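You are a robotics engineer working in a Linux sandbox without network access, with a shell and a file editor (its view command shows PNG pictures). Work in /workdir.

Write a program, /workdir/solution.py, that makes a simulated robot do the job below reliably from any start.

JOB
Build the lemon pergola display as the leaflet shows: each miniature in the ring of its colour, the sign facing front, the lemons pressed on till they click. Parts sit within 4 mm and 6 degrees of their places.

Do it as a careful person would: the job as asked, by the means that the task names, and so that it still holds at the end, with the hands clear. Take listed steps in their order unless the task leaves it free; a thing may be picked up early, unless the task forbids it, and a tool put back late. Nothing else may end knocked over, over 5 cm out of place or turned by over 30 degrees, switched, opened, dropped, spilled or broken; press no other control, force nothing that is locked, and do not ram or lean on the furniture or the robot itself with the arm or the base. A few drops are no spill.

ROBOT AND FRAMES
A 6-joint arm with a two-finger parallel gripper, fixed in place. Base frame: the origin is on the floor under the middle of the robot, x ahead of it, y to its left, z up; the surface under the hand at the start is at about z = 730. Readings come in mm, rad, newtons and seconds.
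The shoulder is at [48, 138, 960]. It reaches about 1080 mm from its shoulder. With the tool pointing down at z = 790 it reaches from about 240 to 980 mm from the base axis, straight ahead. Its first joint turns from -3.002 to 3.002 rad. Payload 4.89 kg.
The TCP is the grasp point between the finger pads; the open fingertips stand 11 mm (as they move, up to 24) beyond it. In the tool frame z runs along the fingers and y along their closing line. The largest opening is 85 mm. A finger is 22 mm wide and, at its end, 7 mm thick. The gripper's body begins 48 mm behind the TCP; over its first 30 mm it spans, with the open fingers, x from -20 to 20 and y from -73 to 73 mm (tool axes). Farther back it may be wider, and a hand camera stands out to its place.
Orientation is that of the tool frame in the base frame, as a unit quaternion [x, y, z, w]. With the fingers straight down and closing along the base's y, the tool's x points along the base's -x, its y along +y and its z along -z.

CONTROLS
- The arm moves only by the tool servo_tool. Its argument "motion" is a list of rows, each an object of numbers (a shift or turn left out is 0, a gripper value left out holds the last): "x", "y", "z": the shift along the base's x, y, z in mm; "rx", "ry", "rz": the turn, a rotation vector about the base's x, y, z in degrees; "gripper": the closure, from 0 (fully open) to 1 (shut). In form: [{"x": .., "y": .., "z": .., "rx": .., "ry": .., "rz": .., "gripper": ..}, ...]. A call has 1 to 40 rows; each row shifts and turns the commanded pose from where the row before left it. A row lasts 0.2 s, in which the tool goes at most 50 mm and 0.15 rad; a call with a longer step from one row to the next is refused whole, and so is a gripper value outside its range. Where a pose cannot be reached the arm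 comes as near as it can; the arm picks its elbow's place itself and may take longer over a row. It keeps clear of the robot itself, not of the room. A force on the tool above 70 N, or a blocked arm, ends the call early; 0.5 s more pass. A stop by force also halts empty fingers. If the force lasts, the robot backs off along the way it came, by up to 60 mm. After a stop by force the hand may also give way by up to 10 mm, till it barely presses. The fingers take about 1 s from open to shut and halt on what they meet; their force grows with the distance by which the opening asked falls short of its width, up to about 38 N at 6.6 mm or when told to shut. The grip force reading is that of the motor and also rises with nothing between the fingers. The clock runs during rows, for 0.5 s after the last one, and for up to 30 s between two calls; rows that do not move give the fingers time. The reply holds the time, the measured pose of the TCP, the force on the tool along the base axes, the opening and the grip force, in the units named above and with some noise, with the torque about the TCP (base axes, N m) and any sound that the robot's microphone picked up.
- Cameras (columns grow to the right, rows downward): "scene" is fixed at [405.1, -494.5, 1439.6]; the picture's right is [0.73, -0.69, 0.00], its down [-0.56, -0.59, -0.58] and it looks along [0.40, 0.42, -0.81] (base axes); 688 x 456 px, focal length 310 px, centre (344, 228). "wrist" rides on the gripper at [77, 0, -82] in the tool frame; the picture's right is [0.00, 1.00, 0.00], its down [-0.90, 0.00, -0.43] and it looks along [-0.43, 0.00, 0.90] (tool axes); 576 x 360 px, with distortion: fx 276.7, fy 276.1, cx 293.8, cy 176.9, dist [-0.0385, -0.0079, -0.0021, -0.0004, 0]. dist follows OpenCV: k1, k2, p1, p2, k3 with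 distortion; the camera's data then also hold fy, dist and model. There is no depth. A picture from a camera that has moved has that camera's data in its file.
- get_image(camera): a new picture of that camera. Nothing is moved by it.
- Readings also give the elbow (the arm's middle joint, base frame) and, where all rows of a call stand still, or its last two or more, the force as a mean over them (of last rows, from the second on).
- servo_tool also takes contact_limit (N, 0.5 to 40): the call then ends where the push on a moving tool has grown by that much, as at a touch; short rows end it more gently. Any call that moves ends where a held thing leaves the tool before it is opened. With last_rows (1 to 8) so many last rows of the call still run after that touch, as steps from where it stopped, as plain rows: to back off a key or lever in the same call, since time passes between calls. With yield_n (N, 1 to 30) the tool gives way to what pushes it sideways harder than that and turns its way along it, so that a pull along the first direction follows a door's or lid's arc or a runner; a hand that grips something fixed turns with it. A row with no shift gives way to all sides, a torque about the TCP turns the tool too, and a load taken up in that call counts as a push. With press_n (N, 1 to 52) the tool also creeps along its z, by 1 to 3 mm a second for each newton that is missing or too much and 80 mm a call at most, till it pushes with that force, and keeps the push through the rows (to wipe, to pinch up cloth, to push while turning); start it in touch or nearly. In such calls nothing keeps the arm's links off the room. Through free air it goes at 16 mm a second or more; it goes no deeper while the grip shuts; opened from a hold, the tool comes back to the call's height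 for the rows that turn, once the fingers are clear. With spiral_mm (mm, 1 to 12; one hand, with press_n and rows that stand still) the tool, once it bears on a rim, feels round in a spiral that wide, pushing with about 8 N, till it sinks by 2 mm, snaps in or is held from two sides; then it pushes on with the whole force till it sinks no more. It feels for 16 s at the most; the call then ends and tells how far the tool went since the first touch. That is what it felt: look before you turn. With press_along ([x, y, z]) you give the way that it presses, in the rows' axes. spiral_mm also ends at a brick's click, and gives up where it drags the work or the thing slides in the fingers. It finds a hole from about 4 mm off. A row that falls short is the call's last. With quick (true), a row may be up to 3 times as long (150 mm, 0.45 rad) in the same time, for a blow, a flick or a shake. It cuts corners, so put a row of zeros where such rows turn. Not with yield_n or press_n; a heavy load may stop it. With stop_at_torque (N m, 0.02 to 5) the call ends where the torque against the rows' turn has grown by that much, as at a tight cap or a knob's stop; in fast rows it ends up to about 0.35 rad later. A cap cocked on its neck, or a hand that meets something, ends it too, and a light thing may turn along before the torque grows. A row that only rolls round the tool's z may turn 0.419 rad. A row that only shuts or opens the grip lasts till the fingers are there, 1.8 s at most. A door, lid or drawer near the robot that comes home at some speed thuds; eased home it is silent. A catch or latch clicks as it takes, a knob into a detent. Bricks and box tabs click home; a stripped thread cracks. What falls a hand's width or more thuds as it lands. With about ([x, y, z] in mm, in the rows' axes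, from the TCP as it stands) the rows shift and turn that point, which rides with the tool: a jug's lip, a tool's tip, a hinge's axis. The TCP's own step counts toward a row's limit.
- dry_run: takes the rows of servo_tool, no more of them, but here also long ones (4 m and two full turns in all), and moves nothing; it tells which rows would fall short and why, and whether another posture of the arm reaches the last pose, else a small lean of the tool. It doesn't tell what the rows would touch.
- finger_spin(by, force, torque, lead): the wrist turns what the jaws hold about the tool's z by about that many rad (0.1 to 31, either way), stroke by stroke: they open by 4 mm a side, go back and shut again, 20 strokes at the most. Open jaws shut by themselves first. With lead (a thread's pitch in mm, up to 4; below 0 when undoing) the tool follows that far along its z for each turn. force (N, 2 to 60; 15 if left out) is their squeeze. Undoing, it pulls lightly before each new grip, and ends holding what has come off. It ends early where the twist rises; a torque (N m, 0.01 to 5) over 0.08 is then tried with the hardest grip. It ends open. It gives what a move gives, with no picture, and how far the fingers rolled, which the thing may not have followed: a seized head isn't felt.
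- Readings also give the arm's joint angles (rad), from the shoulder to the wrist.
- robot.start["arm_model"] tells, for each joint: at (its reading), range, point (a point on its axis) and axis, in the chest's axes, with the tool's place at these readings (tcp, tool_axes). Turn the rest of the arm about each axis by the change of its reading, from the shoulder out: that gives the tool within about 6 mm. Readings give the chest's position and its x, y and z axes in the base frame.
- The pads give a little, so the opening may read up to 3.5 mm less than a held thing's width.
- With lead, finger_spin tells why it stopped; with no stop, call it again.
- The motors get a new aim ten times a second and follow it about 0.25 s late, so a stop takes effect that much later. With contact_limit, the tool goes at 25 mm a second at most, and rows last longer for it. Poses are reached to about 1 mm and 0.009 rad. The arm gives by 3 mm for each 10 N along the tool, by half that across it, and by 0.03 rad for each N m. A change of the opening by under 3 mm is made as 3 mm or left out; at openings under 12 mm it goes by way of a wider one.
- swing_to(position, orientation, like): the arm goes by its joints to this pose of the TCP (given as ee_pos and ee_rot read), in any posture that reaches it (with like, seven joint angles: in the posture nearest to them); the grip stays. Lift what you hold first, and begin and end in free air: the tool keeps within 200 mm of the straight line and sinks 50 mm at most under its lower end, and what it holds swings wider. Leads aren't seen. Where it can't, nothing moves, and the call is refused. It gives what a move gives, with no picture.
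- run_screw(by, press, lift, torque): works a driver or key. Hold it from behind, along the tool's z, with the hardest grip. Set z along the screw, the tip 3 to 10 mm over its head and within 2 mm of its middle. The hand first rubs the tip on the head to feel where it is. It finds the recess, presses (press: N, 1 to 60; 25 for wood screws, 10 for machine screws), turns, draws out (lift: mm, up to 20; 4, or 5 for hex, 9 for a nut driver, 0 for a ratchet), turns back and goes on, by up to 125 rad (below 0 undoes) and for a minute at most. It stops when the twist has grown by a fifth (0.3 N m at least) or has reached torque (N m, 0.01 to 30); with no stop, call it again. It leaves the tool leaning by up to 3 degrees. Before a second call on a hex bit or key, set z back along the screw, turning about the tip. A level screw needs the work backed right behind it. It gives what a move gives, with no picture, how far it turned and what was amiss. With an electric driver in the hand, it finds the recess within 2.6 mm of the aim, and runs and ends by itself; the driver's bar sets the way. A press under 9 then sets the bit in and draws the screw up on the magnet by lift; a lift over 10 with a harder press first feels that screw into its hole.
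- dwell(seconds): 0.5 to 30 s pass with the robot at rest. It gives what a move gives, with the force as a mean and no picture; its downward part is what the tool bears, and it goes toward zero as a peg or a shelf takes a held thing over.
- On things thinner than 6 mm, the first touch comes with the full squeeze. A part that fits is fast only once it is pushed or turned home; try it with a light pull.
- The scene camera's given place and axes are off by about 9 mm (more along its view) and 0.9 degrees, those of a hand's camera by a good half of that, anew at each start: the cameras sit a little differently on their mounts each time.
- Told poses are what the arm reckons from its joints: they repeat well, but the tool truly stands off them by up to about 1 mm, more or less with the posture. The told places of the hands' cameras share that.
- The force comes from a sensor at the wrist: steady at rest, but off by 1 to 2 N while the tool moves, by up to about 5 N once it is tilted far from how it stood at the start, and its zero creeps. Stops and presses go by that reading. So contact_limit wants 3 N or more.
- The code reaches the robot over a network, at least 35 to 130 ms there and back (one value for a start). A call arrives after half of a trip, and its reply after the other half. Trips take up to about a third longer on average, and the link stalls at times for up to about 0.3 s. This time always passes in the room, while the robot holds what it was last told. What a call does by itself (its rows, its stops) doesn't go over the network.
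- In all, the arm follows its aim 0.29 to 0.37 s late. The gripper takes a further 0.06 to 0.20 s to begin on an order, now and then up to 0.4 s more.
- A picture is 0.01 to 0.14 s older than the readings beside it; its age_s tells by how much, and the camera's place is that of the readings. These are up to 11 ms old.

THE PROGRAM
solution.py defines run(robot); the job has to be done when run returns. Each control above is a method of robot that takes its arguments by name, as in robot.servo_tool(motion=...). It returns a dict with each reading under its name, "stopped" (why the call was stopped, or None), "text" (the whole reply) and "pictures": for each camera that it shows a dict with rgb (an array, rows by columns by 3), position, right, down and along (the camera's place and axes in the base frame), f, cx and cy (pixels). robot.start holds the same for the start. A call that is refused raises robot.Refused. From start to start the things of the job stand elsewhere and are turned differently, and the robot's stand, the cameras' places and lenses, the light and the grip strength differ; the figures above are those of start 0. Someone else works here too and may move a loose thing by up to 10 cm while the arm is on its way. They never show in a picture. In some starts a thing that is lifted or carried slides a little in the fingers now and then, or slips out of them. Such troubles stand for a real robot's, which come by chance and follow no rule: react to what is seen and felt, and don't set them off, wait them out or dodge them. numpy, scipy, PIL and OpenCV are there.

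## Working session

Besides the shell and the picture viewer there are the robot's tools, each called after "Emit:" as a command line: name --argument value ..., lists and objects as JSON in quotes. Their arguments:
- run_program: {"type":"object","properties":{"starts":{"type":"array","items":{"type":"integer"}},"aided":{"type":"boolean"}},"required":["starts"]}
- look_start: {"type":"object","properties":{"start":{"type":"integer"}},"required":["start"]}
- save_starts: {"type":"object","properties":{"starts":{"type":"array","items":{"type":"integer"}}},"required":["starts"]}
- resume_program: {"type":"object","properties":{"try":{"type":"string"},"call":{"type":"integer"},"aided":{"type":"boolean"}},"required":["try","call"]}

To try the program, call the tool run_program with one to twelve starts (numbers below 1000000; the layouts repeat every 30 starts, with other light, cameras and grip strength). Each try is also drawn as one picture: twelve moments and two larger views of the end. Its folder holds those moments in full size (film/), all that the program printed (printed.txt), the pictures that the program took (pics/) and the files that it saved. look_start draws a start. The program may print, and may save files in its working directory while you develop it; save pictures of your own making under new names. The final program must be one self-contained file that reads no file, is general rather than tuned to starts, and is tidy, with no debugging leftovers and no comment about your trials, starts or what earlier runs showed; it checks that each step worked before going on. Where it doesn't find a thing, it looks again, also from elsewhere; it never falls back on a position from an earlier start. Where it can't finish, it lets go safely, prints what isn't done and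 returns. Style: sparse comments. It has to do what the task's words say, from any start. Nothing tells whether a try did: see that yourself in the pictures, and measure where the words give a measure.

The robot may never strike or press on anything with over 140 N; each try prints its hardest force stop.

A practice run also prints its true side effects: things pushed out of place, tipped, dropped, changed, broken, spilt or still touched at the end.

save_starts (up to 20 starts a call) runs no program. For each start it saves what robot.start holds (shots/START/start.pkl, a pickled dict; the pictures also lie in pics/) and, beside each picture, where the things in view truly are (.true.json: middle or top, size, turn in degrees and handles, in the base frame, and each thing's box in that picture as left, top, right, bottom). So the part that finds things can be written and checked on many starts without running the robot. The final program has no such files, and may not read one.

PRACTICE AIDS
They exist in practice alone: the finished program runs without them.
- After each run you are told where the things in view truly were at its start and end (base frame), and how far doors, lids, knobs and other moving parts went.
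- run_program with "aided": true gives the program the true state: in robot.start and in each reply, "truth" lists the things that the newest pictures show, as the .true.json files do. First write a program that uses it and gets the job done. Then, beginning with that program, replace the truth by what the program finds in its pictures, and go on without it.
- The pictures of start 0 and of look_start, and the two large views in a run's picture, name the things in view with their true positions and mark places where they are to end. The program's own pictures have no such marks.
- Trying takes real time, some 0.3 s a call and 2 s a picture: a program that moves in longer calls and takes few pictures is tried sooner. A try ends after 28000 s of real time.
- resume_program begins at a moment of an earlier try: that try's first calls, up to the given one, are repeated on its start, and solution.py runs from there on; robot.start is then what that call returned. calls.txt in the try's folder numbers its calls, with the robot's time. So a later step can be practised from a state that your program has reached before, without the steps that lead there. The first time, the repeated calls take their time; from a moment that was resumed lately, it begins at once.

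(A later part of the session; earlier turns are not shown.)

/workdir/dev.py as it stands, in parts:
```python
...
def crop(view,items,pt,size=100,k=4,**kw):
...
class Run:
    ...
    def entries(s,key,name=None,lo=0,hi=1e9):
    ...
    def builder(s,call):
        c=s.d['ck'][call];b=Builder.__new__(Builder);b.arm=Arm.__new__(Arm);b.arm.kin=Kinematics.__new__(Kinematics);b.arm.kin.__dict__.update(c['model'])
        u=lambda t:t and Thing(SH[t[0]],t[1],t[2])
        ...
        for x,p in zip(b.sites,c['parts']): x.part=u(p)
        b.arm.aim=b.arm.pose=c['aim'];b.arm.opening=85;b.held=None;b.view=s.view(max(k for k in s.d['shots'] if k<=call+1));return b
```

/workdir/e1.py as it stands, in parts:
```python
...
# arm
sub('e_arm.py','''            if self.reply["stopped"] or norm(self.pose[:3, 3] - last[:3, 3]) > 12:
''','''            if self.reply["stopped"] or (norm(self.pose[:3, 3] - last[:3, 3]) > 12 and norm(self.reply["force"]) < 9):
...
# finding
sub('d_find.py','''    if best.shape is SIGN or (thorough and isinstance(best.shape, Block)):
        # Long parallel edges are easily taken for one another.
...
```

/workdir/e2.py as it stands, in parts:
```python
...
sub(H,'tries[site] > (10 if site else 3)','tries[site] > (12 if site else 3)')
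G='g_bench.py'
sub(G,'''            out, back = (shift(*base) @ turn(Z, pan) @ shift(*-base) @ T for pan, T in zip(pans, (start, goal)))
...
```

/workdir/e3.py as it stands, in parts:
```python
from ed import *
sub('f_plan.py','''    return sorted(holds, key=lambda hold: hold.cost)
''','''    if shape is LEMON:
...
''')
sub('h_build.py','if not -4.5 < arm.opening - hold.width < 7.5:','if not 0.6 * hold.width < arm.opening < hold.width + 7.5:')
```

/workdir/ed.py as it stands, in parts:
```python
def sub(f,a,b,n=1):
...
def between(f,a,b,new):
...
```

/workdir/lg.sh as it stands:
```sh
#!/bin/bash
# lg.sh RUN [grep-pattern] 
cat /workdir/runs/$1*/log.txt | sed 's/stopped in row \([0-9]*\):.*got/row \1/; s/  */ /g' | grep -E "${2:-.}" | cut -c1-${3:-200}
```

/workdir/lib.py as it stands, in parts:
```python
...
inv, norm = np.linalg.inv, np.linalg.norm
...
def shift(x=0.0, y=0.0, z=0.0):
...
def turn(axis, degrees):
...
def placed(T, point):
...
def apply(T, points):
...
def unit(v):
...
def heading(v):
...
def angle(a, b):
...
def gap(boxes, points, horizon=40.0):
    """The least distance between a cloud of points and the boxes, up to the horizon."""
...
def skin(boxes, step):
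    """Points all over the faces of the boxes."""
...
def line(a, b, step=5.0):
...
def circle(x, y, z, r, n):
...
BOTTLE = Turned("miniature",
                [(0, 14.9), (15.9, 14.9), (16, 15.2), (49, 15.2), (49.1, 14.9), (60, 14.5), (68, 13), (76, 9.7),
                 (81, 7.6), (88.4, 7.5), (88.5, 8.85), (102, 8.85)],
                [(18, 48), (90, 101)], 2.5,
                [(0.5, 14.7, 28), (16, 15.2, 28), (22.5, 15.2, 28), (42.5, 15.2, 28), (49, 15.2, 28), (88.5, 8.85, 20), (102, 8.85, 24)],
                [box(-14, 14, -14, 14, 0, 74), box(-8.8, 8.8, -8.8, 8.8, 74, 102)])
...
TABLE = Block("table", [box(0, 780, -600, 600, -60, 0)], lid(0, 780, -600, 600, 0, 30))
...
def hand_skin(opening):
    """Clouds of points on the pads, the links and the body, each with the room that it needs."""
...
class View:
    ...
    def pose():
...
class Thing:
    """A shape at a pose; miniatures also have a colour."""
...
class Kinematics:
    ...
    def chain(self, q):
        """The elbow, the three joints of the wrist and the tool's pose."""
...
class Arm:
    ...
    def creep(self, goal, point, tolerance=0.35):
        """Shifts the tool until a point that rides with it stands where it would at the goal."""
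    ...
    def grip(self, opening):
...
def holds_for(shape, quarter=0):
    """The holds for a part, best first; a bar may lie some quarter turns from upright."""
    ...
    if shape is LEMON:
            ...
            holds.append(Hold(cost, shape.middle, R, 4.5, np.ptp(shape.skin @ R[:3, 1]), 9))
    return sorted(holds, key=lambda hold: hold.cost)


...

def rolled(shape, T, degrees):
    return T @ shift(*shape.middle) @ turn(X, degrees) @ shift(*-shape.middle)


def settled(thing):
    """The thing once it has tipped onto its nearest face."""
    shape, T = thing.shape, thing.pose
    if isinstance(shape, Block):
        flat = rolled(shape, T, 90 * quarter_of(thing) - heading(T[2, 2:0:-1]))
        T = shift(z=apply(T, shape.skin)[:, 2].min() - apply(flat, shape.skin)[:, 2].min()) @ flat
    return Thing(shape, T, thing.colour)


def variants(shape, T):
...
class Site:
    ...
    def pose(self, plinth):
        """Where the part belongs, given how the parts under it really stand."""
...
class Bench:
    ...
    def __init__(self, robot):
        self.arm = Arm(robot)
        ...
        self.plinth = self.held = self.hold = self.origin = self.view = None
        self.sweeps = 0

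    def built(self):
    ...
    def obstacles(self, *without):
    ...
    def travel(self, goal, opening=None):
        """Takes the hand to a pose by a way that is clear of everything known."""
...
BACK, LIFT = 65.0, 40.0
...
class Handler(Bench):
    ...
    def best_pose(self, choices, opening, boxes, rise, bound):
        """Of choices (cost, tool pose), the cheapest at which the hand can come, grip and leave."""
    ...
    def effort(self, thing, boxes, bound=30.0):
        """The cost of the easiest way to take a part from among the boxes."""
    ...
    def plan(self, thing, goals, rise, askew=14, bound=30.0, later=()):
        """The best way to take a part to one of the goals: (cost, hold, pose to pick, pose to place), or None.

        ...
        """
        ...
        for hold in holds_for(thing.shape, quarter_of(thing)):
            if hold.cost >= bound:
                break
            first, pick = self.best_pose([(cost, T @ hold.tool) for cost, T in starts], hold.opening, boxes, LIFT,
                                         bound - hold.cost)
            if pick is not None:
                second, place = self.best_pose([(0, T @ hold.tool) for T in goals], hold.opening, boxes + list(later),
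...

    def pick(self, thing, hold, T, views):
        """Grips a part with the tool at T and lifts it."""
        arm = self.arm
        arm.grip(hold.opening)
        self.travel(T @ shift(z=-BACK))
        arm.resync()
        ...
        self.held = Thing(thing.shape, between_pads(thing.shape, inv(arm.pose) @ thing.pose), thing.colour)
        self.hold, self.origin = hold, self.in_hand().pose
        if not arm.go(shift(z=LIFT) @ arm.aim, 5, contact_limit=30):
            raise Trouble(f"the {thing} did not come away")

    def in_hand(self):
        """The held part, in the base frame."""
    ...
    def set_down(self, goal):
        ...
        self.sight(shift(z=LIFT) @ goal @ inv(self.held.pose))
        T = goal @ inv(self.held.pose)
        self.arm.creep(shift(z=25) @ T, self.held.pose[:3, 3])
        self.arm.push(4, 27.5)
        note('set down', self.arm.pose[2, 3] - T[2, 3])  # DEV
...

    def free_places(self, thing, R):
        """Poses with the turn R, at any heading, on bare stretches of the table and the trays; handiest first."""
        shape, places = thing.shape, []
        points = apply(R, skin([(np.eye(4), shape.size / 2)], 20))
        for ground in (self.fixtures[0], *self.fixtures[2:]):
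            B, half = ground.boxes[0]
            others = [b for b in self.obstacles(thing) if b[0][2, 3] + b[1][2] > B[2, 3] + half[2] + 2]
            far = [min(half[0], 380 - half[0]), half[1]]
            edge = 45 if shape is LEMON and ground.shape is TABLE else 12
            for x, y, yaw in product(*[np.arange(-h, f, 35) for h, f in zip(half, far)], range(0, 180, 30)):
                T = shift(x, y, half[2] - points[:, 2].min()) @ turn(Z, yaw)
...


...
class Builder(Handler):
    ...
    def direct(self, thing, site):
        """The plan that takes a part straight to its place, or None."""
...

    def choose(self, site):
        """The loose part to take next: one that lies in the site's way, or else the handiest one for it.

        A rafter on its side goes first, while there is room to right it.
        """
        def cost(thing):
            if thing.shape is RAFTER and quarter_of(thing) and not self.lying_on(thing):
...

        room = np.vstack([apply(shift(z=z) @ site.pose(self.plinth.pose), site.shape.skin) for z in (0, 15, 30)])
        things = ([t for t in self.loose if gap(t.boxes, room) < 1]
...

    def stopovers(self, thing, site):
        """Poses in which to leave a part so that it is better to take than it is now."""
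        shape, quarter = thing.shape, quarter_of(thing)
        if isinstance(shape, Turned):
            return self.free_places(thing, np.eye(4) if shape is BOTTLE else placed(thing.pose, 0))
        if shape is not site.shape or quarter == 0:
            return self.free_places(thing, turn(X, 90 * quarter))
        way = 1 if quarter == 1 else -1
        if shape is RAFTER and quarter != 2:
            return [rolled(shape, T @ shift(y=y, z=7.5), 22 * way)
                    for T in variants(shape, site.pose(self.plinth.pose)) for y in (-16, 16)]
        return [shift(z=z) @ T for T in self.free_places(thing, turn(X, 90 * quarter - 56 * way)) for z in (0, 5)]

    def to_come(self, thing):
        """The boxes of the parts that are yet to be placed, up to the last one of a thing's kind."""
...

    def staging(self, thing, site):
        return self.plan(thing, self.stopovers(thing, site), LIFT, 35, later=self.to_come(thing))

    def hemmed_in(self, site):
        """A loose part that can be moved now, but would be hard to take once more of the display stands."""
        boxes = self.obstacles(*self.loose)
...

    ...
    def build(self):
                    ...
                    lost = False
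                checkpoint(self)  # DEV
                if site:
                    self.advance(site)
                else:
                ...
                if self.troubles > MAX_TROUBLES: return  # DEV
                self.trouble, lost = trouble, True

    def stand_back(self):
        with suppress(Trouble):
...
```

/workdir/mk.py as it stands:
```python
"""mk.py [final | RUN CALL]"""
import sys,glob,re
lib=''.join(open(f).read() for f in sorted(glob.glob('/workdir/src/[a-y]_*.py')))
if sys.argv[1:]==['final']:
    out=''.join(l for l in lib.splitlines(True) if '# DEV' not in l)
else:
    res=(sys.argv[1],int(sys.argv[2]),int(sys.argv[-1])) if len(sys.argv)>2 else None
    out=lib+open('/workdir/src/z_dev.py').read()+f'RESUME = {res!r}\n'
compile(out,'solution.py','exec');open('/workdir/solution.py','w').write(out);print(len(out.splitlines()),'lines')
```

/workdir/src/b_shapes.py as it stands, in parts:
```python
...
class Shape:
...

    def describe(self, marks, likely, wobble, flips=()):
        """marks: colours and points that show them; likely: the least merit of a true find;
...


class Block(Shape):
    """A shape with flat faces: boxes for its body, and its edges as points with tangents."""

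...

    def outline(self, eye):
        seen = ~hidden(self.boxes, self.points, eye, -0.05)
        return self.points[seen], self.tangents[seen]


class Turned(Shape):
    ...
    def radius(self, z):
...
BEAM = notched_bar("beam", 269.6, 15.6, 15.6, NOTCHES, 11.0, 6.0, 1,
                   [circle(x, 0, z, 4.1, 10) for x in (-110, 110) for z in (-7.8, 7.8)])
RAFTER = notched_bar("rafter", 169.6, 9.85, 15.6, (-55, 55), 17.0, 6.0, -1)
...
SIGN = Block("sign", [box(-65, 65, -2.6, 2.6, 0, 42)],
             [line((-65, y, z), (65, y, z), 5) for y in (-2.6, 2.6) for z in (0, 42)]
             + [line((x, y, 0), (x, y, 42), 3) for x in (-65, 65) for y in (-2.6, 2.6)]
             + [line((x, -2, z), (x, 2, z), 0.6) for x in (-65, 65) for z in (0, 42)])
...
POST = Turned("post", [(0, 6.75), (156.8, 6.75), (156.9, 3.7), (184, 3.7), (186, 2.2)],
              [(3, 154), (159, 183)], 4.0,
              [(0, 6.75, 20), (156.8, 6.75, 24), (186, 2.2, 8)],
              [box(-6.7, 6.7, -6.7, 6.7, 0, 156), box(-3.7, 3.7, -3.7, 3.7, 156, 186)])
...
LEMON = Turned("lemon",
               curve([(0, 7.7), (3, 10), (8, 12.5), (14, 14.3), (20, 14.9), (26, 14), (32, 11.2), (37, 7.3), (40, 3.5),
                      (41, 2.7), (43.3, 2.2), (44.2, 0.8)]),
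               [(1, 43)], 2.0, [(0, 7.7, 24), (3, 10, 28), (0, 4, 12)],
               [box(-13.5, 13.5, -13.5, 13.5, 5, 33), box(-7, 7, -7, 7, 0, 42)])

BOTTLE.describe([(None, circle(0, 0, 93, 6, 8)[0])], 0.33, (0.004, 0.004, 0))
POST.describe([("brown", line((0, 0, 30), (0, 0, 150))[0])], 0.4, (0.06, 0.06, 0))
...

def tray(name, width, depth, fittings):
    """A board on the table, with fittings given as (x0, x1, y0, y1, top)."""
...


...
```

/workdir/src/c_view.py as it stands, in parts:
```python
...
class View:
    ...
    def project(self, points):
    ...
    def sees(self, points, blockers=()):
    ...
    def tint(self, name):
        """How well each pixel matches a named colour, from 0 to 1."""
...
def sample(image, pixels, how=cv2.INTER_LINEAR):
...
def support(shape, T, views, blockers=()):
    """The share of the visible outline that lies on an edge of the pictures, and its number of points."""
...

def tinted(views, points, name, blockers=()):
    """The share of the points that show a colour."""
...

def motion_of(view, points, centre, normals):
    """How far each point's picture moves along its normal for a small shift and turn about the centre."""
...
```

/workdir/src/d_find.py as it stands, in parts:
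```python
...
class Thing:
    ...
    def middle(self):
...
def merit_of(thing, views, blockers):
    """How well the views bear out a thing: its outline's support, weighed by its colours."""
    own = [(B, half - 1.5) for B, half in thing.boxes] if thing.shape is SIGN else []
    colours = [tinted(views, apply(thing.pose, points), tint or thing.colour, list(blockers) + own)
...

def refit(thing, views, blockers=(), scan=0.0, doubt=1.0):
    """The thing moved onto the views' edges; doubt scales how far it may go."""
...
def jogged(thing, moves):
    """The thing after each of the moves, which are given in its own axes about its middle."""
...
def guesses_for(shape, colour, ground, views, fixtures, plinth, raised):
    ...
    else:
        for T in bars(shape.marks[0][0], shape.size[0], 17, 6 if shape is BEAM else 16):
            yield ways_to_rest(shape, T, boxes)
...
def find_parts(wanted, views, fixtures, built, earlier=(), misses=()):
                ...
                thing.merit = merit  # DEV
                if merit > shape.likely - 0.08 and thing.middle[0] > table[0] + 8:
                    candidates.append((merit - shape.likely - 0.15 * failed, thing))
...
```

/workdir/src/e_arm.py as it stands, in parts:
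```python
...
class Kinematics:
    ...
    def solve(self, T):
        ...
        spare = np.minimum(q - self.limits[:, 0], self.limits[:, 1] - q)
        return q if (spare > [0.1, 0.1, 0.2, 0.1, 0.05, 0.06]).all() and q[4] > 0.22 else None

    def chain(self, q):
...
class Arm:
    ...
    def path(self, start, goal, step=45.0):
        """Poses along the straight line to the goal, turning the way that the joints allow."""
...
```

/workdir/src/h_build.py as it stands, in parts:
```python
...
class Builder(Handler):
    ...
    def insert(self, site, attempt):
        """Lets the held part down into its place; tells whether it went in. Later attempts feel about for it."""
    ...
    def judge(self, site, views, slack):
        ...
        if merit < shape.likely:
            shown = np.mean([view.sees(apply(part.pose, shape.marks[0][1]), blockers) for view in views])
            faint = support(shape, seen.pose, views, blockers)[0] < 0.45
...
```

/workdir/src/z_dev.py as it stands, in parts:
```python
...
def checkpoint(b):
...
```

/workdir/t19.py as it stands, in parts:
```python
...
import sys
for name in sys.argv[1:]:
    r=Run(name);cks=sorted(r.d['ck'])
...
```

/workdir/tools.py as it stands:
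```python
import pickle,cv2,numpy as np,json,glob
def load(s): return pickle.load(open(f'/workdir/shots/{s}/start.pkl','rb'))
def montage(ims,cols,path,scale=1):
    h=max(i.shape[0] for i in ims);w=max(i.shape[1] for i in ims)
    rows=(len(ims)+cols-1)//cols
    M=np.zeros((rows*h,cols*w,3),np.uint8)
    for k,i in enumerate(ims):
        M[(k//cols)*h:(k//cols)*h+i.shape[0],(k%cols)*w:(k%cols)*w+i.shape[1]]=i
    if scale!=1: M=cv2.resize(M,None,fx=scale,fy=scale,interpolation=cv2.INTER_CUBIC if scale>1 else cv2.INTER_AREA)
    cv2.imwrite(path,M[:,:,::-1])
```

```bash
cd /workdir && ./lg.sh 022_start6 'STOP|plan|TROUBLE|stage|inspect|survey|checkpoint|SOUND|hemmed' 190 | tail -42
```

```text
 286 520.5 inspect beam [790.6 -364.0 753.9] [-0.4 0.0 0.7] tilt 0.11 merit 0.78
 286 520.5 plan 0.34 tilts 0.11 0.00 open 30 [0.0 -0.0 19.1]
 308 558.3 --- checkpoint 11 cpu 79.55
 312 568.4 inspect beam [866.7 -425.0 746.6] [0.5 -0.0 -0.1] tilt 3.98 merit 0.75
 312 568.4 plan 2.38 tilts 11.35 15.00 open 30 [-5.6 -0.0 21.2]
 334 609.2 --- checkpoint 12 cpu 84.00
 338 616.8 inspect rafter [590.2 -271.1 750.2] [0.0 0.6 0.1] tilt 7.12 merit 0.67
 338 616.8 plan 0.34 tilts 7.12 0.00 open 24 [12.0 -0.0 19.2]
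 357 647.6 --- checkpoint 13 cpu 87.01
 361 656.0 inspect rafter [662.5 -369.0 753.6] [0.0 0.1 -0.5] tilt 0.48 merit 0.74
 361 656.0 plan 0.20 tilts 0.48 0.00 open 24 [-12.0 0.0 19.2]
 383 688.8 --- checkpoint 14 cpu 89.61
 387 698.2 inspect rafter [642.1 -552.9 737.8] [-0.2 -0.1 0.3] tilt 1.30 merit 0.74
 387 698.2 plan 3.80 tilts 8.30 0.00 open 24 [12.0 -0.0 22.7]
 394 716.4 SOUND heard: thud
 394 716.4 STOP stopped in row 22: the held thing left the tool; the commanded pose is now the measured one [0.5 0.4 0.1] [91.4 -270.8 0.1] [heard: thud stopped in row 22: the held thing lef
 394 716.4 TROUBLE the arm was stopped on its way (stopped in row 22: the held thing left the tool; the commanded pose is now the measured one)
 418 739.2 surveyed 6 6 [-0.1 -0.2 0.1]
 418 739.2 --- checkpoint 14 cpu 112.81
 422 769.9 inspect rafter [784.1 -392.6 742.7] [-0.5 0.2 0.7] tilt 90.46 merit 0.73
 426 781.2 inspect rafter [589.9 -432.1 747.2] [-0.2 1.2 1.6] tilt 2.83 merit 0.61
 426 781.2 stage rafter 1.82 tilts 2.83 0.00 open 24 [-45.0 0.0 19.2] to [564.7 455.4 756.8]
 433 796.4 STOP stopped in row 5: the held thing left the tool; the commanded pose is now the measured one [0.6 0.5 0.0] [-10.6 -879.5 -32.6] [stopped in row 5: the held thing left the tool;
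 433 796.4 TROUBLE the arm was stopped on its way (stopped in row 5: the held thing left the tool; the commanded pose is now the measured one)
 457 823.4 surveyed 6 6 [-0.1 0.1 0.1]
 457 823.4 --- checkpoint 14 cpu 139.04
 457 823.4 hemmed in rafter [1137.0 557.3 737.8] 30.00
 461 850.3 inspect rafter [559.7 -530.1 737.7] [-0.2 -0.3 0.1] tilt 178.63 merit 0.73
 461 850.3 TROUBLE the rafter can't be taken
 485 892.0 surveyed 6 6 [0.2 -0.1 -0.0]
 485 892.0 --- checkpoint 14 cpu 174.24
 489 920.2 inspect rafter [559.5 -530.1 737.7] [-0.4 -0.7 -0.3] tilt 178.45 merit 0.71
 489 920.2 TROUBLE the rafter can't be taken
 513 959.8 surveyed 6 6 [-0.2 0.1 0.1]
 513 959.8 --- checkpoint 14 cpu 208.85
 517 987.9 inspect rafter [559.6 -530.3 737.5] [-0.5 -0.2 0.1] tilt 178.55 merit 0.71
 517 987.9 TROUBLE the rafter can't be taken
 541 1030.8 surveyed 6 6 [-0.0 -0.0 -0.1]
 541 1030.8 --- checkpoint 14 cpu 238.59
 541 1030.8 hemmed in lemon [1087.8 404.3 743.6] 30.00
 545 1054.0 inspect rafter [559.5 -530.3 737.7] [-0.4 -0.4 0.1] tilt 178.54 merit 0.70
 545 1054.0 TROUBLE the rafter can't be taken
```

```bash
cd /workdir && cat > tmp/ed1.py <<'EOF'
import sys; sys.path.insert(0,'/workdir')
from ed import *
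# --- marks with normals
between('b_shapes.py','    def describe(self','class Block(Shape)','''    def describe(self, tint, core, likely, wobble, flips=(), marks=()):
        """tint: its colour, which the points of core show; likely: the least merit of a true find;
        wobble: the doubt in a rough guess at its turn; flips: turns that leave it looking much the same;
        marks: what tells those apart, as (weight, colour, points, their outward directions)."""
        self.tint, self.core, self.likely, self.wobble, self.flips, self.marks = tint, core, likely, wobble, flips, marks


''')
between('b_shapes.py','BOTTLE.describe(','def tray(','''BOTTLE.describe(None, circle(0, 0, 93, 6, 8)[0], 0.33, (0.004, 0.004, 0))
POST.describe("brown", line((0, 0, 30), (0, 0, 150))[0], 0.4, (0.06, 0.06, 0))
LEMON.describe("yellow", np.vstack([circle(0, 0, z, r, 8)[0] for z, r in ((12, 10), (20, 12), (28, 10), (35, 5))]),
               0.34, (0.08, 0.08, 0), [turn(Y, 180)],
               [(0.2, "green", *LEMON.band([2.2])), (-0.9, "green", *LEMON.band([34, 37, 39]))])
SIGN.describe("clay", line((-50, 0, 42), (50, 0, 42))[0], 0.3, (0.03, 0.02, 0.02), [turn(Z, 180)],
              [(0.1, tint, line((-50, y, 28), (50, y, 28))[0], unit(y * Y)) for tint, y in (("clay", 2.6), ("pale", -2.6))])
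BEAM.describe("brown", line(-130 * X, 130 * X)[0], 0.35, (0.15, 0.05, 0.04), [turn(X, a) for a in (90, 180, 270)])
RAFTER.describe("oak", line(-80 * X, 80 * X)[0], 0.42, (0.1, 0.07, 0.05), [turn(X, 180)])


''')
sub('b_shapes.py','''    def outline(self, eye):
        z = self.flanks
''','''    def band(self, levels):
        """Points around the shape at these levels, and their outward directions."""
        points = np.vstack([circle(0, 0, z, self.radius(z), 20)[0] for z in levels])
        slope = self.radius(points[:, 2] + 0.5) - self.radius(points[:, 2] - 0.5)
        return points, unit(np.c_[unit(points[:, :2]), -slope])

    def outline(self, eye):
        z = self.flanks
''')
between('c_view.py','def tinted(','def motion_of(','''def tinted(views, T, blockers, name, points, outward=None):
    """The share of a thing's points that show a colour, of those that face the cameras."""
    points, values = apply(T, points), [np.zeros(0)]
    for view in views:
        seen = view.sees(points, blockers)
        if outward is not None:
            seen &= (unit(view.eye - points) @ T[:3, :3] * outward).sum(1) > 0.1
        values.append(sample(view.tint(name), view.project(points)[None])[0][seen])
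    values = np.concatenate(values)
    return values.mean() if len(values) else 0.0


''')
between('d_find.py','    own = [(B, half - 1.5)','def refit(','''    shape, T = thing.shape, thing.pose
    bonus = sum(weight * tinted(views, T, blockers, *mark) for weight, *mark in shape.marks)
    colour = tinted(views, T, blockers, shape.tint or thing.colour, shape.core)
    return (support(shape, T, views, blockers)[0] + bonus) * np.clip(2 * colour - 0.5, 0.1, 1)


''')
sub('d_find.py','shape.marks[0][0]','shape.tint')
sub('h_build.py','shape.marks[0][1]','shape.core')
sub('d_find.py','thing.middle[0] > table[0] + 8:','thing.middle[0] > table[0] + 8 and norm(thing.middle[:2]) < 1100:')
sub('e_arm.py','''        return q if (spare > [0.1, 0.1, 0.2, 0.1, 0.05, 0.06]).all() and q[4] > 0.22 else None
''','''        # Bent further, the wrist would meet the forearm.
        bend = np.interp(abs(q[3] - 2.3), (1.2, 2.2), (2.5, 2.2))
        return q if (spare > [0.1, 0.1, 0.2, 0.1, 0.05, 0.06]).all() and 0.22 < q[4] < bend else None
''')
EOF
cat ed.py; python3 tmp/ed1.py && sed -n 8,22p src/b_shapes.py && cat >> t19.py <<'EOF'
        fl=[refit(o,vs,blockers,3.0) for o in jogged(seen,LEMON.flips)][0]
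        print('      flipped %.2f'%merit_of(fl,vs,blockers),'marks',[round(float(tinted(vs,t.pose,blockers,*m[1:])),2) for t in (seen,fl) for m in LEMON.marks])
EOF
sed -i 's/for name in sys.argv\[1:\]:/for name in sys.argv[1].split():/' t19.py; bash par.sh t19.py "022_start0 022_start7" "022_start9 022_start1 021_start3 021_start5" | paste - -
```

```text
def sub(f,a,b,n=1):
    f='/workdir/src/'+f
    s=open(f).read(); assert s.count(a)>=1,(f,a); open(f,'w').write(s.replace(a,b) if n==0 else s.replace(a,b,n))
def between(f,a,b,new):
    f='/workdir/src/'+f
    s=open(f).read(); i=s.index(a); j=s.index(b,i+1) if b else len(s); open(f,'w').write(s[:i]+new+s[j:])
        self.size, self.middle = np.ptp(points, axis=0), (points.min(0) + points.max(0)) / 2

    def describe(self, tint, core, likely, wobble, flips=(), marks=()):
        """tint: its colour, which the points of core show; likely: the least merit of a true find;
        wobble: the doubt in a rough guess at its turn; flips: turns that leave it looking much the same;
        marks: what tells those apart, as (weight, colour, points, their outward directions)."""
        self.tint, self.core, self.likely, self.wobble, self.flips, self.marks = tint, core, likely, wobble, flips, marks


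class Block(Shape):
    """A shape with flat faces: boxes for its body, and its edges as points with tangents."""

    def __init__(self, name, boxes, edges):
        super().__init__(name, boxes, skin(boxes, max(7, boxes[0][1].max() / 20)))
        self.points, self.tangents = joined(edges)
022_start0 457 old 0.54 new 0.56 [0. 0. 0.] turn 0.0 tilt 85 2.2s	      flipped 0.08 marks [0.16, 0.0, 0.0, 0.19]
022_start0 488 old 0.41 new 0.49 [0. 0. 0.] turn 0.0 tilt 87 1.8s	      flipped 0.18 marks [0.4, 0.0, 0.0, 0.13]
022_start0 517 old 0.48 new 0.57 [0. 0. 0.] turn 0.0 tilt 87 2.3s	      flipped 0.13 marks [0.48, 0.0, 0.0, 0.21]
022_start0 547 old 0.43 new 0.55 [0. 0. 0.] turn 0.0 tilt 103 2.0s	      flipped 0.10 marks [0.7, 0.0, 0.0, 0.26]
022_start0 570 old 0.50 new 0.62 [ 6.9  1.6 -1.7] turn 177.6 tilt 103 2.0s	      flipped 0.39 marks [0.77, 0.0, 0.0, 0.1]
022_start0 691 old 0.64 new 0.68 [0. 0. 0.] turn 0.4 tilt 101 1.7s	      flipped 0.01 marks [0.49, 0.0, 0.0, 0.32]
022_start0 739 old 0.63 new 0.67 [-0.   0.   0.1] turn 0.1 tilt 100 1.7s	      flipped 0.02 marks [0.47, 0.0, 0.0, 0.31]
022_start0 789 old 0.57 new 0.62 [0. 0. 0.] turn 0.0 tilt 101 2.5s	      flipped 0.10 marks [0.48, 0.0, 0.0, 0.22]
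022_start0 836 old 0.61 new 0.65 [ 0.  0. -0.] turn 0.6 tilt 101 1.8s	      flipped 0.11 marks [0.48, 0.0, 0.0, 0.24]
022_start0 886 old 0.58 new 0.63 [0. 0. 0.] turn 0.0 tilt 102 1.9s	      flipped 0.15 marks [0.45, 0.0, 0.0, 0.22]
022_start7 486 old 0.59 new 0.59 [0. 0. 0.] turn 0.0 tilt 84 1.6s	      flipped 0.33 marks [0.0, 0.0, 0.0, 0.0]
022_start7 515 old 0.51 new 0.61 [0. 0. 0.] turn 0.0 tilt 86 2.1s	      flipped 0.21 marks [0.49, 0.0, 0.0, 0.2]
022_start7 547 old 0.49 new 0.58 [-0.  -0.1 -0. ] turn 0.8 tilt 108 2.1s	      flipped 0.13 marks [0.43, 0.0, 0.0, 0.22]
022_start7 578 old 0.57 new 0.68 [0. 0. 0.] turn 0.0 tilt 103 2.2s	      flipped 0.23 marks [0.82, 0.0, 0.0, 0.22]
022_start7 603 old 0.64 new 0.67 [0. 0. 0.] turn 0.0 tilt 86 1.8s	      flipped 0.09 marks [0.39, 0.0, 0.0, 0.23]
022_start9 449 old 0.54 new 0.61 [-0. -0. -0.] turn 0.1 tilt 86 2.2s	      flipped 0.25 marks [0.47, 0.0, 0.0, 0.22]
022_start9 477 old 0.52 new 0.52 [0. 0. 0.] turn 0.0 tilt 85 3.4s	      flipped 0.20 marks [0.0, 0.0, 0.0, 0.0]
022_start9 509 old 0.55 new 0.67 [0. 0. 0.] turn 0.0 tilt 103 2.0s	      flipped 0.20 marks [0.74, 0.0, 0.0, 0.28]
022_start9 540 old 0.48 new 0.63 [ 0.1 -0.  -0. ] turn 0.4 tilt 104 2.0s	      flipped 0.17 marks [0.73, 0.0, 0.0, 0.2]
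022_start1 437 old 0.54 new 0.63 [ 0.  0. -0.] turn 0.1 tilt 117 2.2s	      flipped 0.21 marks [0.51, 0.0, 0.0, 0.13]
022_start1 465 old 0.53 new 0.56 [ 0.1 -0.1  0. ] turn 0.2 tilt 84 1.9s	      flipped 0.21 marks [0.2, 0.0, 0.0, 0.0]
022_start1 496 old 0.43 new 0.56 [0. 0. 0.] turn 0.0 tilt 102 2.0s	      flipped 0.19 marks [0.74, 0.0, 0.0, 0.22]
022_start1 528 old 0.57 new 0.64 [-0. -0.  0.] turn 0.6 tilt 102 1.7s	      flipped 0.23 marks [0.45, 0.0, 0.0, 0.2]
021_start3 466 old 0.51 new 0.60 [0. 0. 0.] turn 0.0 tilt 87 1.7s	      flipped 0.27 marks [0.48, 0.0, 0.0, 0.15]
021_start3 494 old 0.54 new 0.64 [0. 0. 0.] turn 0.0 tilt 86 1.8s	      flipped 0.18 marks [0.77, 0.0, 0.0, 0.25]
021_start3 519 old 0.51 new 0.53 [ 0.1 -0.   0. ] turn 1.1 tilt 84 1.7s	      flipped 0.12 marks [0.19, 0.0, 0.0, 0.0]
021_start3 546 old 0.48 new 0.59 [ 0.  -0.1 -0.1] turn 0.5 tilt 102 1.8s	      flipped 0.22 marks [0.48, 0.0, 0.0, 0.21]
021_start5 460 old 0.60 new 0.64 [0. 0. 0.] turn 0.0 tilt 59 1.7s	      flipped 0.14 marks [0.4, 0.0, 0.0, 0.18]
021_start5 578 old 0.56 new 0.59 [-0.  0. -0.] turn 0.6 tilt 59 1.8s	      flipped 0.18 marks [0.28, 0.0, 0.0, 0.0]
021_start5 659 old 0.58 new 0.61 [-0.1 -0.   0.1] turn 1.5 tilt 84 1.8s	      flipped 0.19 marks [0.18, 0.0, 0.0, 0.0]
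021_start5 686 old 0.53 new 0.62 [-0.  -0.1  0. ] turn 0.7 tilt 86 1.8s	      flipped 0.06 marks [0.73, 0.0, 0.0, 0.24]
021_start5 710 old 0.56 new 0.61 [-0.1  0.   0.1] turn 0.5 tilt 101 1.7s	      flipped 0.19 marks [0.38, 0.0, 0.0, 0.0]
```

```bash
cd /workdir && cat > tmp/ed2.py <<'EOF'
import sys; sys.path.insert(0,'/workdir')
from ed import *
between('f_plan.py','    return sorted(holds, key','def rolled(','''    holds = [hold for hold in holds if gap(shape.boxes, apply(hold.tool, hand_skin(85)[2][0])) > 5]
    return sorted(holds, key=lambda hold: hold.cost)


def on_end(thing):
    return isinstance(thing.shape, Block) and abs(thing.pose[2, 0]) > 0.9


def quarter_of(thing):
    """How many quarter turns about its length a flat-faced part lies from upright."""
    if isinstance(thing.shape, Turned) or on_end(thing):
        return 0
    return round(heading(thing.pose[2, 2:0:-1]) / 90) % 4


''')
sub('f_plan.py','''    if isinstance(shape, Block):
        flat''','''    if isinstance(shape, Block) and not on_end(thing):
        flat''')
sub('h_build.py','''        T = goal @ inv(self.held.pose)
        self.arm.creep(''','''        T = goal @ inv(self.held.pose)
        self.travel(shift(z=25) @ T)
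        self.arm.creep(''')
sub('h_build.py','''            edge = 45 if shape is LEMON and ground.shape is TABLE else 12
''','''            edge = max(45, 0.6 * np.ptp(points[:, 2])) if topples and ground.shape is TABLE else 12
''')
sub('h_build.py','''        points = apply(R, skin([(np.eye(4), shape.size / 2)], 20))
''','''        points = apply(R, skin([(np.eye(4), shape.size / 2)], 20))
        topples = isinstance(shape, Turned) or on_end(Thing(shape, R))
''')
between('h_build.py','    def choose(self','        room = np.vstack','''    def choose(self, site):
        """The loose part to take next: one that lies in the site's way, or else the handiest one for it."""
        def cost(thing):
            return -1 if on_end(thing) else (self.direct(thing, site) or [99])[0]

''')
between('h_build.py','    def stopovers(self','    def to_come(','''    def stopovers(self, thing, site):
        """Sets of poses in which to leave a part so that it is better to take than it is now.

        A bar that lies on the wrong face is stood on its end, where it can be taken from another side.
        """
        shape, quarter = thing.shape, quarter_of(thing)
        if shape is site.shape and quarter:
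            boxes = self.obstacles(thing)
            ends = (self.free_places(thing, turn(Y, way)) for way in (90, -90))
            yield [T for T in chain(*ends) if self.effort(Thing(shape, T), boxes, 9) < 9]
        yield self.free_places(thing, placed(thing.pose, 0) if shape in (POST, LEMON) else turn(X, 90 * quarter))

''')
between('h_build.py','    def staging(self','    def hemmed_in(','''    def staging(self, thing, site):
        plans = (self.plan(thing, goals, LIFT, 35, later=self.to_come(thing)) for goals in self.stopovers(thing, site))
        return next(filter(None, plans), None)

''')
# blame
sub('h_build.py','''            if hold.cost >= bound:
                break
            first, pick = self.best_pose([(cost, T @ hold.tool) for cost, T in starts], hold.opening, boxes, LIFT,
                                         bound - hold.cost)
''','''            if hold.cost >= bound:
                break
            first, pick = self.best_pose([(cost + 1.5 * self.failed[hold], T @ hold.tool) for cost, T in starts],
                                         hold.opening, boxes, LIFT, bound - hold.cost)
''')
sub('h_build.py','''        arm = self.arm
        arm.grip(hold.opening)
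''','''        arm, self.hold = self.arm, hold
        arm.grip(hold.opening)
''')
sub('h_build.py','''        self.hold, self.origin = hold, self.in_hand().pose
''','''        self.origin = self.in_hand().pose
''')
sub('h_build.py','''                checkpoint(self)  # DEV
''','''                checkpoint(self)  # DEV
                self.hold = None
''')
sub('h_build.py','''                self.trouble, lost = trouble, True
''','''                self.trouble, lost = trouble, True
                self.failed[self.hold] += 1
''')
sub('g_bench.py','''        self.sweeps = 0
''','''        self.sweeps, self.failed = 0, Counter()
''')
EOF
python3 tmp/ed2.py && sed -i 's/b.held=None;/b.held=None;b.failed=Counter();b.misses=[];/' dev.py && cat > t25.py <<'EOF'
from dev import *
import lib
for sh in (BOTTLE,POST,LEMON,SIGN,BEAM,RAFTER): print(sh.name,len(holds_for(sh)),min(gap(sh.boxes, apply(h.tool, hand_skin(85)[2][0])) for h in holds_for(sh)))
r=Run('022_start6');b=r.builder(541);site=next(s for s in b.sites if not s.part)
for t in b.loose:
    if t.shape is RAFTER:
        t0=time.time();g=next(b.stopovers(t,site));t1=time.time();p=b.staging(t,site)
        print(t.middle,quarter_of(t),len(g),t1-t0,time.time()-t1)
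        if p:
            c,h,pick,place=p;goal=place@inv(h.tool);print(c,angle(pick[:3,2],-Z),angle(place[:3,2],-Z),h.tool[:3,3],goal[:3,3],goal[:3,0])
            old=t.pose;t.pose=goal;d=b.direct(t,site);print('direct',d and (d[0],angle(d[2][:3,2],-Z),angle(d[3][:3,2],-Z),d[1].tool[:3,3]));t.pose=old
EOF
python3 t25.py; cd src_bak3; cat a_base.py b_shapes.py c_view.py d_find.py e_arm.py f_plan.py > ../tmp/old.py; cd ../tmp; python3 -c "
from old import *
print([(s.name,len(holds_for(s))) for s in (BOTTLE,POST,LEMON,SIGN,BEAM,RAFTER)])"
```

```text
miniature 50 13.831431552791829
post 50 8.33012967029535
lemon 158 40.0
sign 392 23.242102295870623
beam 568 12.19623903855748
rafter 496 5.340027015586052
[ 559.84 -529.92  737.62] 2 100 12.552889823913574 13.409658432006836
7.181552591577262 29.785287113093542 59.999998418476075 [  0.4    0.   -21.38] [665.83 335.75 822.47] [0. 0. 1.]
direct (np.float64(10.727312934811083), np.float64(45.000001390533974), np.float64(44.999999999999986), array([ 5.53,  0.  , 19.71]))
[ 784.21 -392.57  742.45] 3 100 12.733195543289185 15.042336225509644
8.59365693857646 15.337731771319074 75.00000027523198 [ 31.41 -24.03  -0.  ] [700.92 265.79 822.47] [0. 0. 1.]
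direct (np.float64(7.0437851085050225), np.float64(59.99999833271873), np.float64(30.000000000000004), array([ 0.4 ,  0.  , 21.38]))
[('miniature', 50), ('post', 50), ('lemon', 158), ('sign', 392), ('beam', 616), ('rafter', 504)]
```

```bash
cd /workdir && python3 mk.py 022_start6 541
```

```text
2037 lines
```

Emit:
resume_program --try "022_start6" --call 541

```text
start 6: the program ran to its end; ended at 1616 s after 324 calls; force stops 0; side effects: none; picture: runs/024_start6/film.png
truly, at the start (base frame, mm): tiled pergola plinth middle [640.0, -38.0, 744.0], turned 83.0 degrees; chestnut post middle [801.0, 368.0, 831.0], turned -90.0 degrees; chestnut post middle [801.0, 300.0, 831.0], turned -90.0 degrees; chestnut post middle [801.0, 232.0, 831.0], turned -90.0 degrees; chestnut post middle [801.0, 164.0, 831.0], turned -90.0 degrees; notched beam middle [866.0, -425.0, 747.0], turned -74.0 degrees; notched beam middle [791.0, -364.0, 754.0], turned -91.0 degrees; pergola rafter middle [590.0, -272.0, 751.0], turned 69.0 degrees; pergola rafter middle [642.0, -553.0, 738.0], turned 90.0 degrees; pergola rafter middle [663.0, -369.0, 754.0], turned 105.0 degrees; pergola rafter middle [590.0, -434.0, 746.0], turned -91.0 degrees; lemon display miniature middle [706.0, 208.0, 789.0], turned -77.0 degrees; melon display miniature middle [706.0, 379.0, 789.0], turned -110.0 degrees; pistachio display miniature middle [706.0, 151.0, 789.0], turned -66.0 degrees; aniseed display miniature middle [706.0, 265.0, 789.0], turned -88.0 degrees; berry display miniature middle [706.0, 322.0, 789.0], turned -99.0 degrees
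truly, at the end (base frame, mm): tiled pergola plinth middle [640.0, -38.0, 744.0], turned 83.0 degrees; chestnut post middle [682.0, -154.0, 829.0], turned -141.0 degrees; chestnut post middle [599.0, 77.0, 829.0], turned -112.0 degrees; chestnut post middle [572.0, -141.0, 829.0], turned -127.0 degrees; chestnut post middle [708.0, 64.0, 829.0], turned -86.0 degrees; notched beam middle [585.0, -32.0, 901.0], turned 83.0 degrees; notched beam middle [695.0, -46.0, 901.0], turned -97.0 degrees; pergola rafter middle [632.0, -110.0, 905.0], turned 83.0 degrees; pergola rafter middle [648.0, 33.0, 905.0], turned -97.0 degrees; pergola rafter middle [638.0, -63.0, 905.0], turned 83.0 degrees; pergola rafter middle [643.0, -15.0, 905.0], turned -97.0 degrees; lemon display miniature middle [625.0, -123.0, 801.0], turned -114.0 degrees; melon display miniature middle [629.0, -80.0, 801.0], turned -177.0 degrees; pistachio display miniature middle [636.0, -38.0, 801.0], turned -118.0 degrees; aniseed display miniature middle [640.0, 5.0, 801.0], turned -157.0 degrees; berry display miniature middle [645.0, 49.0, 801.0], turned -165.0 degrees
All parts are placed.
calls 865 cpu 89
```

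```bash
cd /workdir && ./lg.sh 024_start6 'STOP|plan|TROUBLE|stage|inspect|survey|SOUND|hemmed|set down|lowered|measure|hover' 150 | head -60
```

```text
 543 1032.0 hemmed in lemon [1087.8 404.3 743.6] 30.00
 547 1041.0 inspect rafter [559.6 -530.2 737.8] [-0.3 -0.3 0.2] tilt 178.40 merit 0.70
 547 1041.0 stage rafter 7.28 tilts 30.07 60.00 open 24 [0.4 0.0 -21.4] to [644.5 335.7 822.9]
 550 1059.0 hover [0.1 0.1 0.1] merit 0.78
 564 1089.4 set down 1.09
 566 1092.9 hemmed in lemon [1087.8 404.3 743.6] 30.00
 570 1100.1 inspect rafter [665.1 335.0 822.7] [-0.6 -0.7 -0.7] tilt 89.55 merit 0.77
 570 1100.1 plan 10.69 tilts 44.58 45.00 open 24 [5.5 0.0 19.7]
 573 1105.1 hover [-0.0 0.0 -0.0] merit 0.62
 587 1131.4 lowered high 1.60 [0.4 -0.0] [-1.9 0.6 2.3] [-0.1 -0.3 0.1]
 592 1138.4 measure rafter [-0.1 -0.8 -0.4] 1.92 merit 0.83
 592 1138.4 hemmed in lemon [1087.8 404.3 743.6] 30.00
 596 1146.7 inspect rafter [784.1 -392.7 742.3] [-0.1 -0.1 -0.1] tilt 91.74 merit 0.71
 596 1146.7 stage rafter 8.48 tilts 15.05 75.00 open 30 [31.4 -24.0 -0.0] to [713.0 245.0 853.9]
 599 1162.6 hover [0.0 -0.0 -0.0] merit 0.49
 603 1171.6 SOUND heard: thud
 603 1171.6 STOP stopped in row 5: the held thing left the tool; the commanded pose is now the measured one [0.5 0.7 0.3] [234.6 -487.2 -133.6] [heard
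 603 1171.6 TROUBLE the arm was stopped on its way (stopped in row 5: the held thing left the tool; the commanded pose is now the measured one)
 627 1195.2 surveyed 5 5 [-0.2 -0.2 -0.2]
 631 1220.8 inspect rafter [770.4 -356.2 742.4] [0.4 -0.6 -0.4] tilt 87.41 merit 0.67
 631 1220.8 stage rafter 7.41 tilts 30.17 60.00 open 30 [0.4 24.2 0.0] to [676.6 265.7 822.9]
 634 1238.5 hover [-0.1 0.4 0.6] merit 0.57
 647 1264.8 set down 1.00
 653 1276.0 inspect rafter [702.8 265.4 822.8] [0.8 0.0 -0.8] tilt 89.96 merit 0.60
 653 1276.0 plan 7.95 tilts 44.96 45.00 open 24 [29.5 -0.0 19.7]
 656 1283.3 hover [-0.1 0.0 0.0] merit 0.87
 670 1306.9 lowered high -0.07 [0.2 -0.3] [1.3 -0.3 4.2] [0.1 0.3 0.0]
 675 1313.0 measure rafter [-0.5 -0.2 -0.8] 1.90 merit 0.78
 679 1317.9 measure beam [-0.5 -0.3 -0.7] 0.88 merit 0.76
 683 1325.2 inspect lemon [611.1 162.9 759.1] [0.7 -0.7 -0.6] tilt 3.20 merit 0.38
 683 1325.2 plan 0.13 tilts 3.20 0.00 open 44 [-0.0 0.0 37.0]
 686 1331.1 hover [0.1 0.1 0.2] merit 0.32
 700 1353.8 lowered high 0.91 [-0.1 0.1] [0.8 -0.4 2.6] [0.1 0.1 0.1]
 701 1355.5 SOUND heard: snap
 706 1361.3 measure lemon [-0.5 -0.7 -0.6] 0.69 merit 0.61
 710 1365.7 measure beam [-0.6 -0.3 -0.2] 0.52 merit 0.78
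 714 1370.9 inspect lemon [630.9 215.2 752.7] [-0.3 -0.5 -0.3] tilt 86.17 merit 0.55
 714 1370.9 plan 5.78 tilts 41.17 45.00 open 44 [12.0 0.0 32.0]
 717 1378.0 hover [0.0 0.0 0.0] merit 0.14
 717 1378.0 TROUBLE the lemon is not where it was
 741 1404.9 surveyed 3 3 [-0.3 0.0 0.2]
 745 1411.7 measure beam [-0.5 -0.1 1.0] 0.82 merit 0.75
 749 1416.6 inspect lemon [590.2 322.9 753.0] [0.5 0.4 -2.8] tilt 84.98 merit 0.53
 749 1416.6 stage lemon 2.16 tilts 5.02 5.02 open 44 [-17.0 0.0 20.0] to [697.3 369.6 771.1]
 752 1424.7 hover [-0.2 -0.1 0.1] merit 0.61
 765 1447.4 set down -1.15
 771 1457.5 measure beam [-0.5 -0.4 -0.1] 0.29 merit 0.74
 775 1464.1 inspect lemon [699.6 372.6 754.4] [-0.4 2.2 1.1] tilt 81.42 merit 0.61
 775 1464.1 plan 5.74 tilts 21.42 60.00 open 44 [-14.7 0.0 28.5]
 778 1470.9 hover [-0.1 0.1 -0.1] merit 0.53
 792 1494.3 lowered high 2.38 [-0.1 -0.1] [1.9 1.5 5.7] [0.1 0.3 -0.3]
 793 1495.8 SOUND heard: snap
 798 1502.1 measure lemon [-0.0 -0.2 0.1] 0.36 merit 0.41
 802 1505.6 measure beam [0.2 0.1 -0.2] 0.50 merit 0.82
 806 1512.9 inspect lemon [631.4 215.6 752.8] [0.3 -0.1 0.2] tilt 86.43 merit 0.58
 806 1512.9 plan 6.64 tilts 26.43 60.00 open 44 [14.7 0.0 28.5]
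 809 1520.5 hover [0.0 -0.0 -0.0] merit 0.37
 820 1540.7 lowered high 0.84 [-0.6 0.1] [-2.2 -2.5 5.1] [-0.1 -0.5 -0.3]
 821 1542.0 SOUND heard: snap
 826 1549.9 measure lemon [0.0 0.9 -0.4] 2.32 merit 0.52
```

```bash
cd /workdir && ./lg.sh 024_start6 'shut' 150 | head -5; ./lg.sh 022_start6 'shut' 150 | tail -5; cat > t26.py <<'EOF'
from dev import *
r=Run('024_start6');tiles=[]
for key,c in (('hover',717),('inspect',683),('hover',686),('hover',599)):
    for text,ths,vs in r.entries(key,None,c,c):
        t=ths[0]
        for v in vs:
            tiles.append(crop(v,[(t.shape,t.pose)],t.middle,130 if t.shape is LEMON else 260,4 if t.shape is LEMON else 2))
            print(text,[round(float(tinted([v],t.pose,[],*m[1:])),2) for m in t.shape.marks],tinted([v],t.pose,[],t.shape.tint,t.shape.core),support(t.shape,t.pose,[v]))
tiles.append(tiles[0]*0)
cv2.imwrite('tmp/a.png',np.vstack([np.hstack(tiles[:3]),np.hstack(tiles[3:6])])[...,::-1])
EOF
python3 t26.py
```

```text
 552 1064.4 shut 10.10 [-0.4 1.1 0.4] [-0.3 -0.8 0.0]
 575 1110.2 shut 10.10 [-1.2 -0.1 1.7] [-0.0 -0.7 -0.4]
 601 1167.5 shut 16.00 [0.3 0.6 1.2] [0.5 0.3 -0.2]
 636 1243.6 shut 16.00 [-0.7 1.1 0.7] [0.7 0.3 0.9]
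 658 1288.2 shut 10.10 [-1.0 -3.3 3.4] [0.1 0.6 -0.8]
 317 581.3 shut 16.00 [0.5 0.7 1.3] [-0.1 -0.9 -1.0]
 343 628.3 shut 10.10 [0.4 0.3 0.4] [-0.4 -0.2 0.0]
 366 665.4 shut 10.10 [0.6 0.4 0.4] [0.1 0.5 0.2]
 392 708.6 shut 10.10 [0.7 1.2 0.5] [-0.2 0.3 -0.2]
 431 792.2 shut 10.10 [0.6 0.6 1.1] [-0.0 -0.1 0.5]
 717 1378.0 hover [0.0 0.0 0.0] merit 0.14 [0.0, 0.0] 0.5175574276363477 (np.float64(0.2702917036252844), 48)
 683 1325.2 inspect lemon [611.1 162.9 759.1] [0.7 -0.7 -0.6] tilt 3.20 merit 0.38 [0.0, 0.0] 0.956516457721591 (np.float64(0.435671868578189), 56)
 683 1325.2 inspect lemon [611.1 162.9 759.1] [0.7 -0.7 -0.6] tilt 3.20 merit 0.38 [0.0, 0.0] 0.877919087652117 (np.float64(0.29920276516834793), 67)
 686 1331.1 hover [0.1 0.1 0.2] merit 0.32 [0.0, 0.0] 0.8839078744640574 (np.float64(0.32446779215496135), 54)
 599 1162.6 hover [0.0 -0.0 -0.0] merit 0.49 [] 1.0 (np.float64(0.49655480696034643), 109)
```

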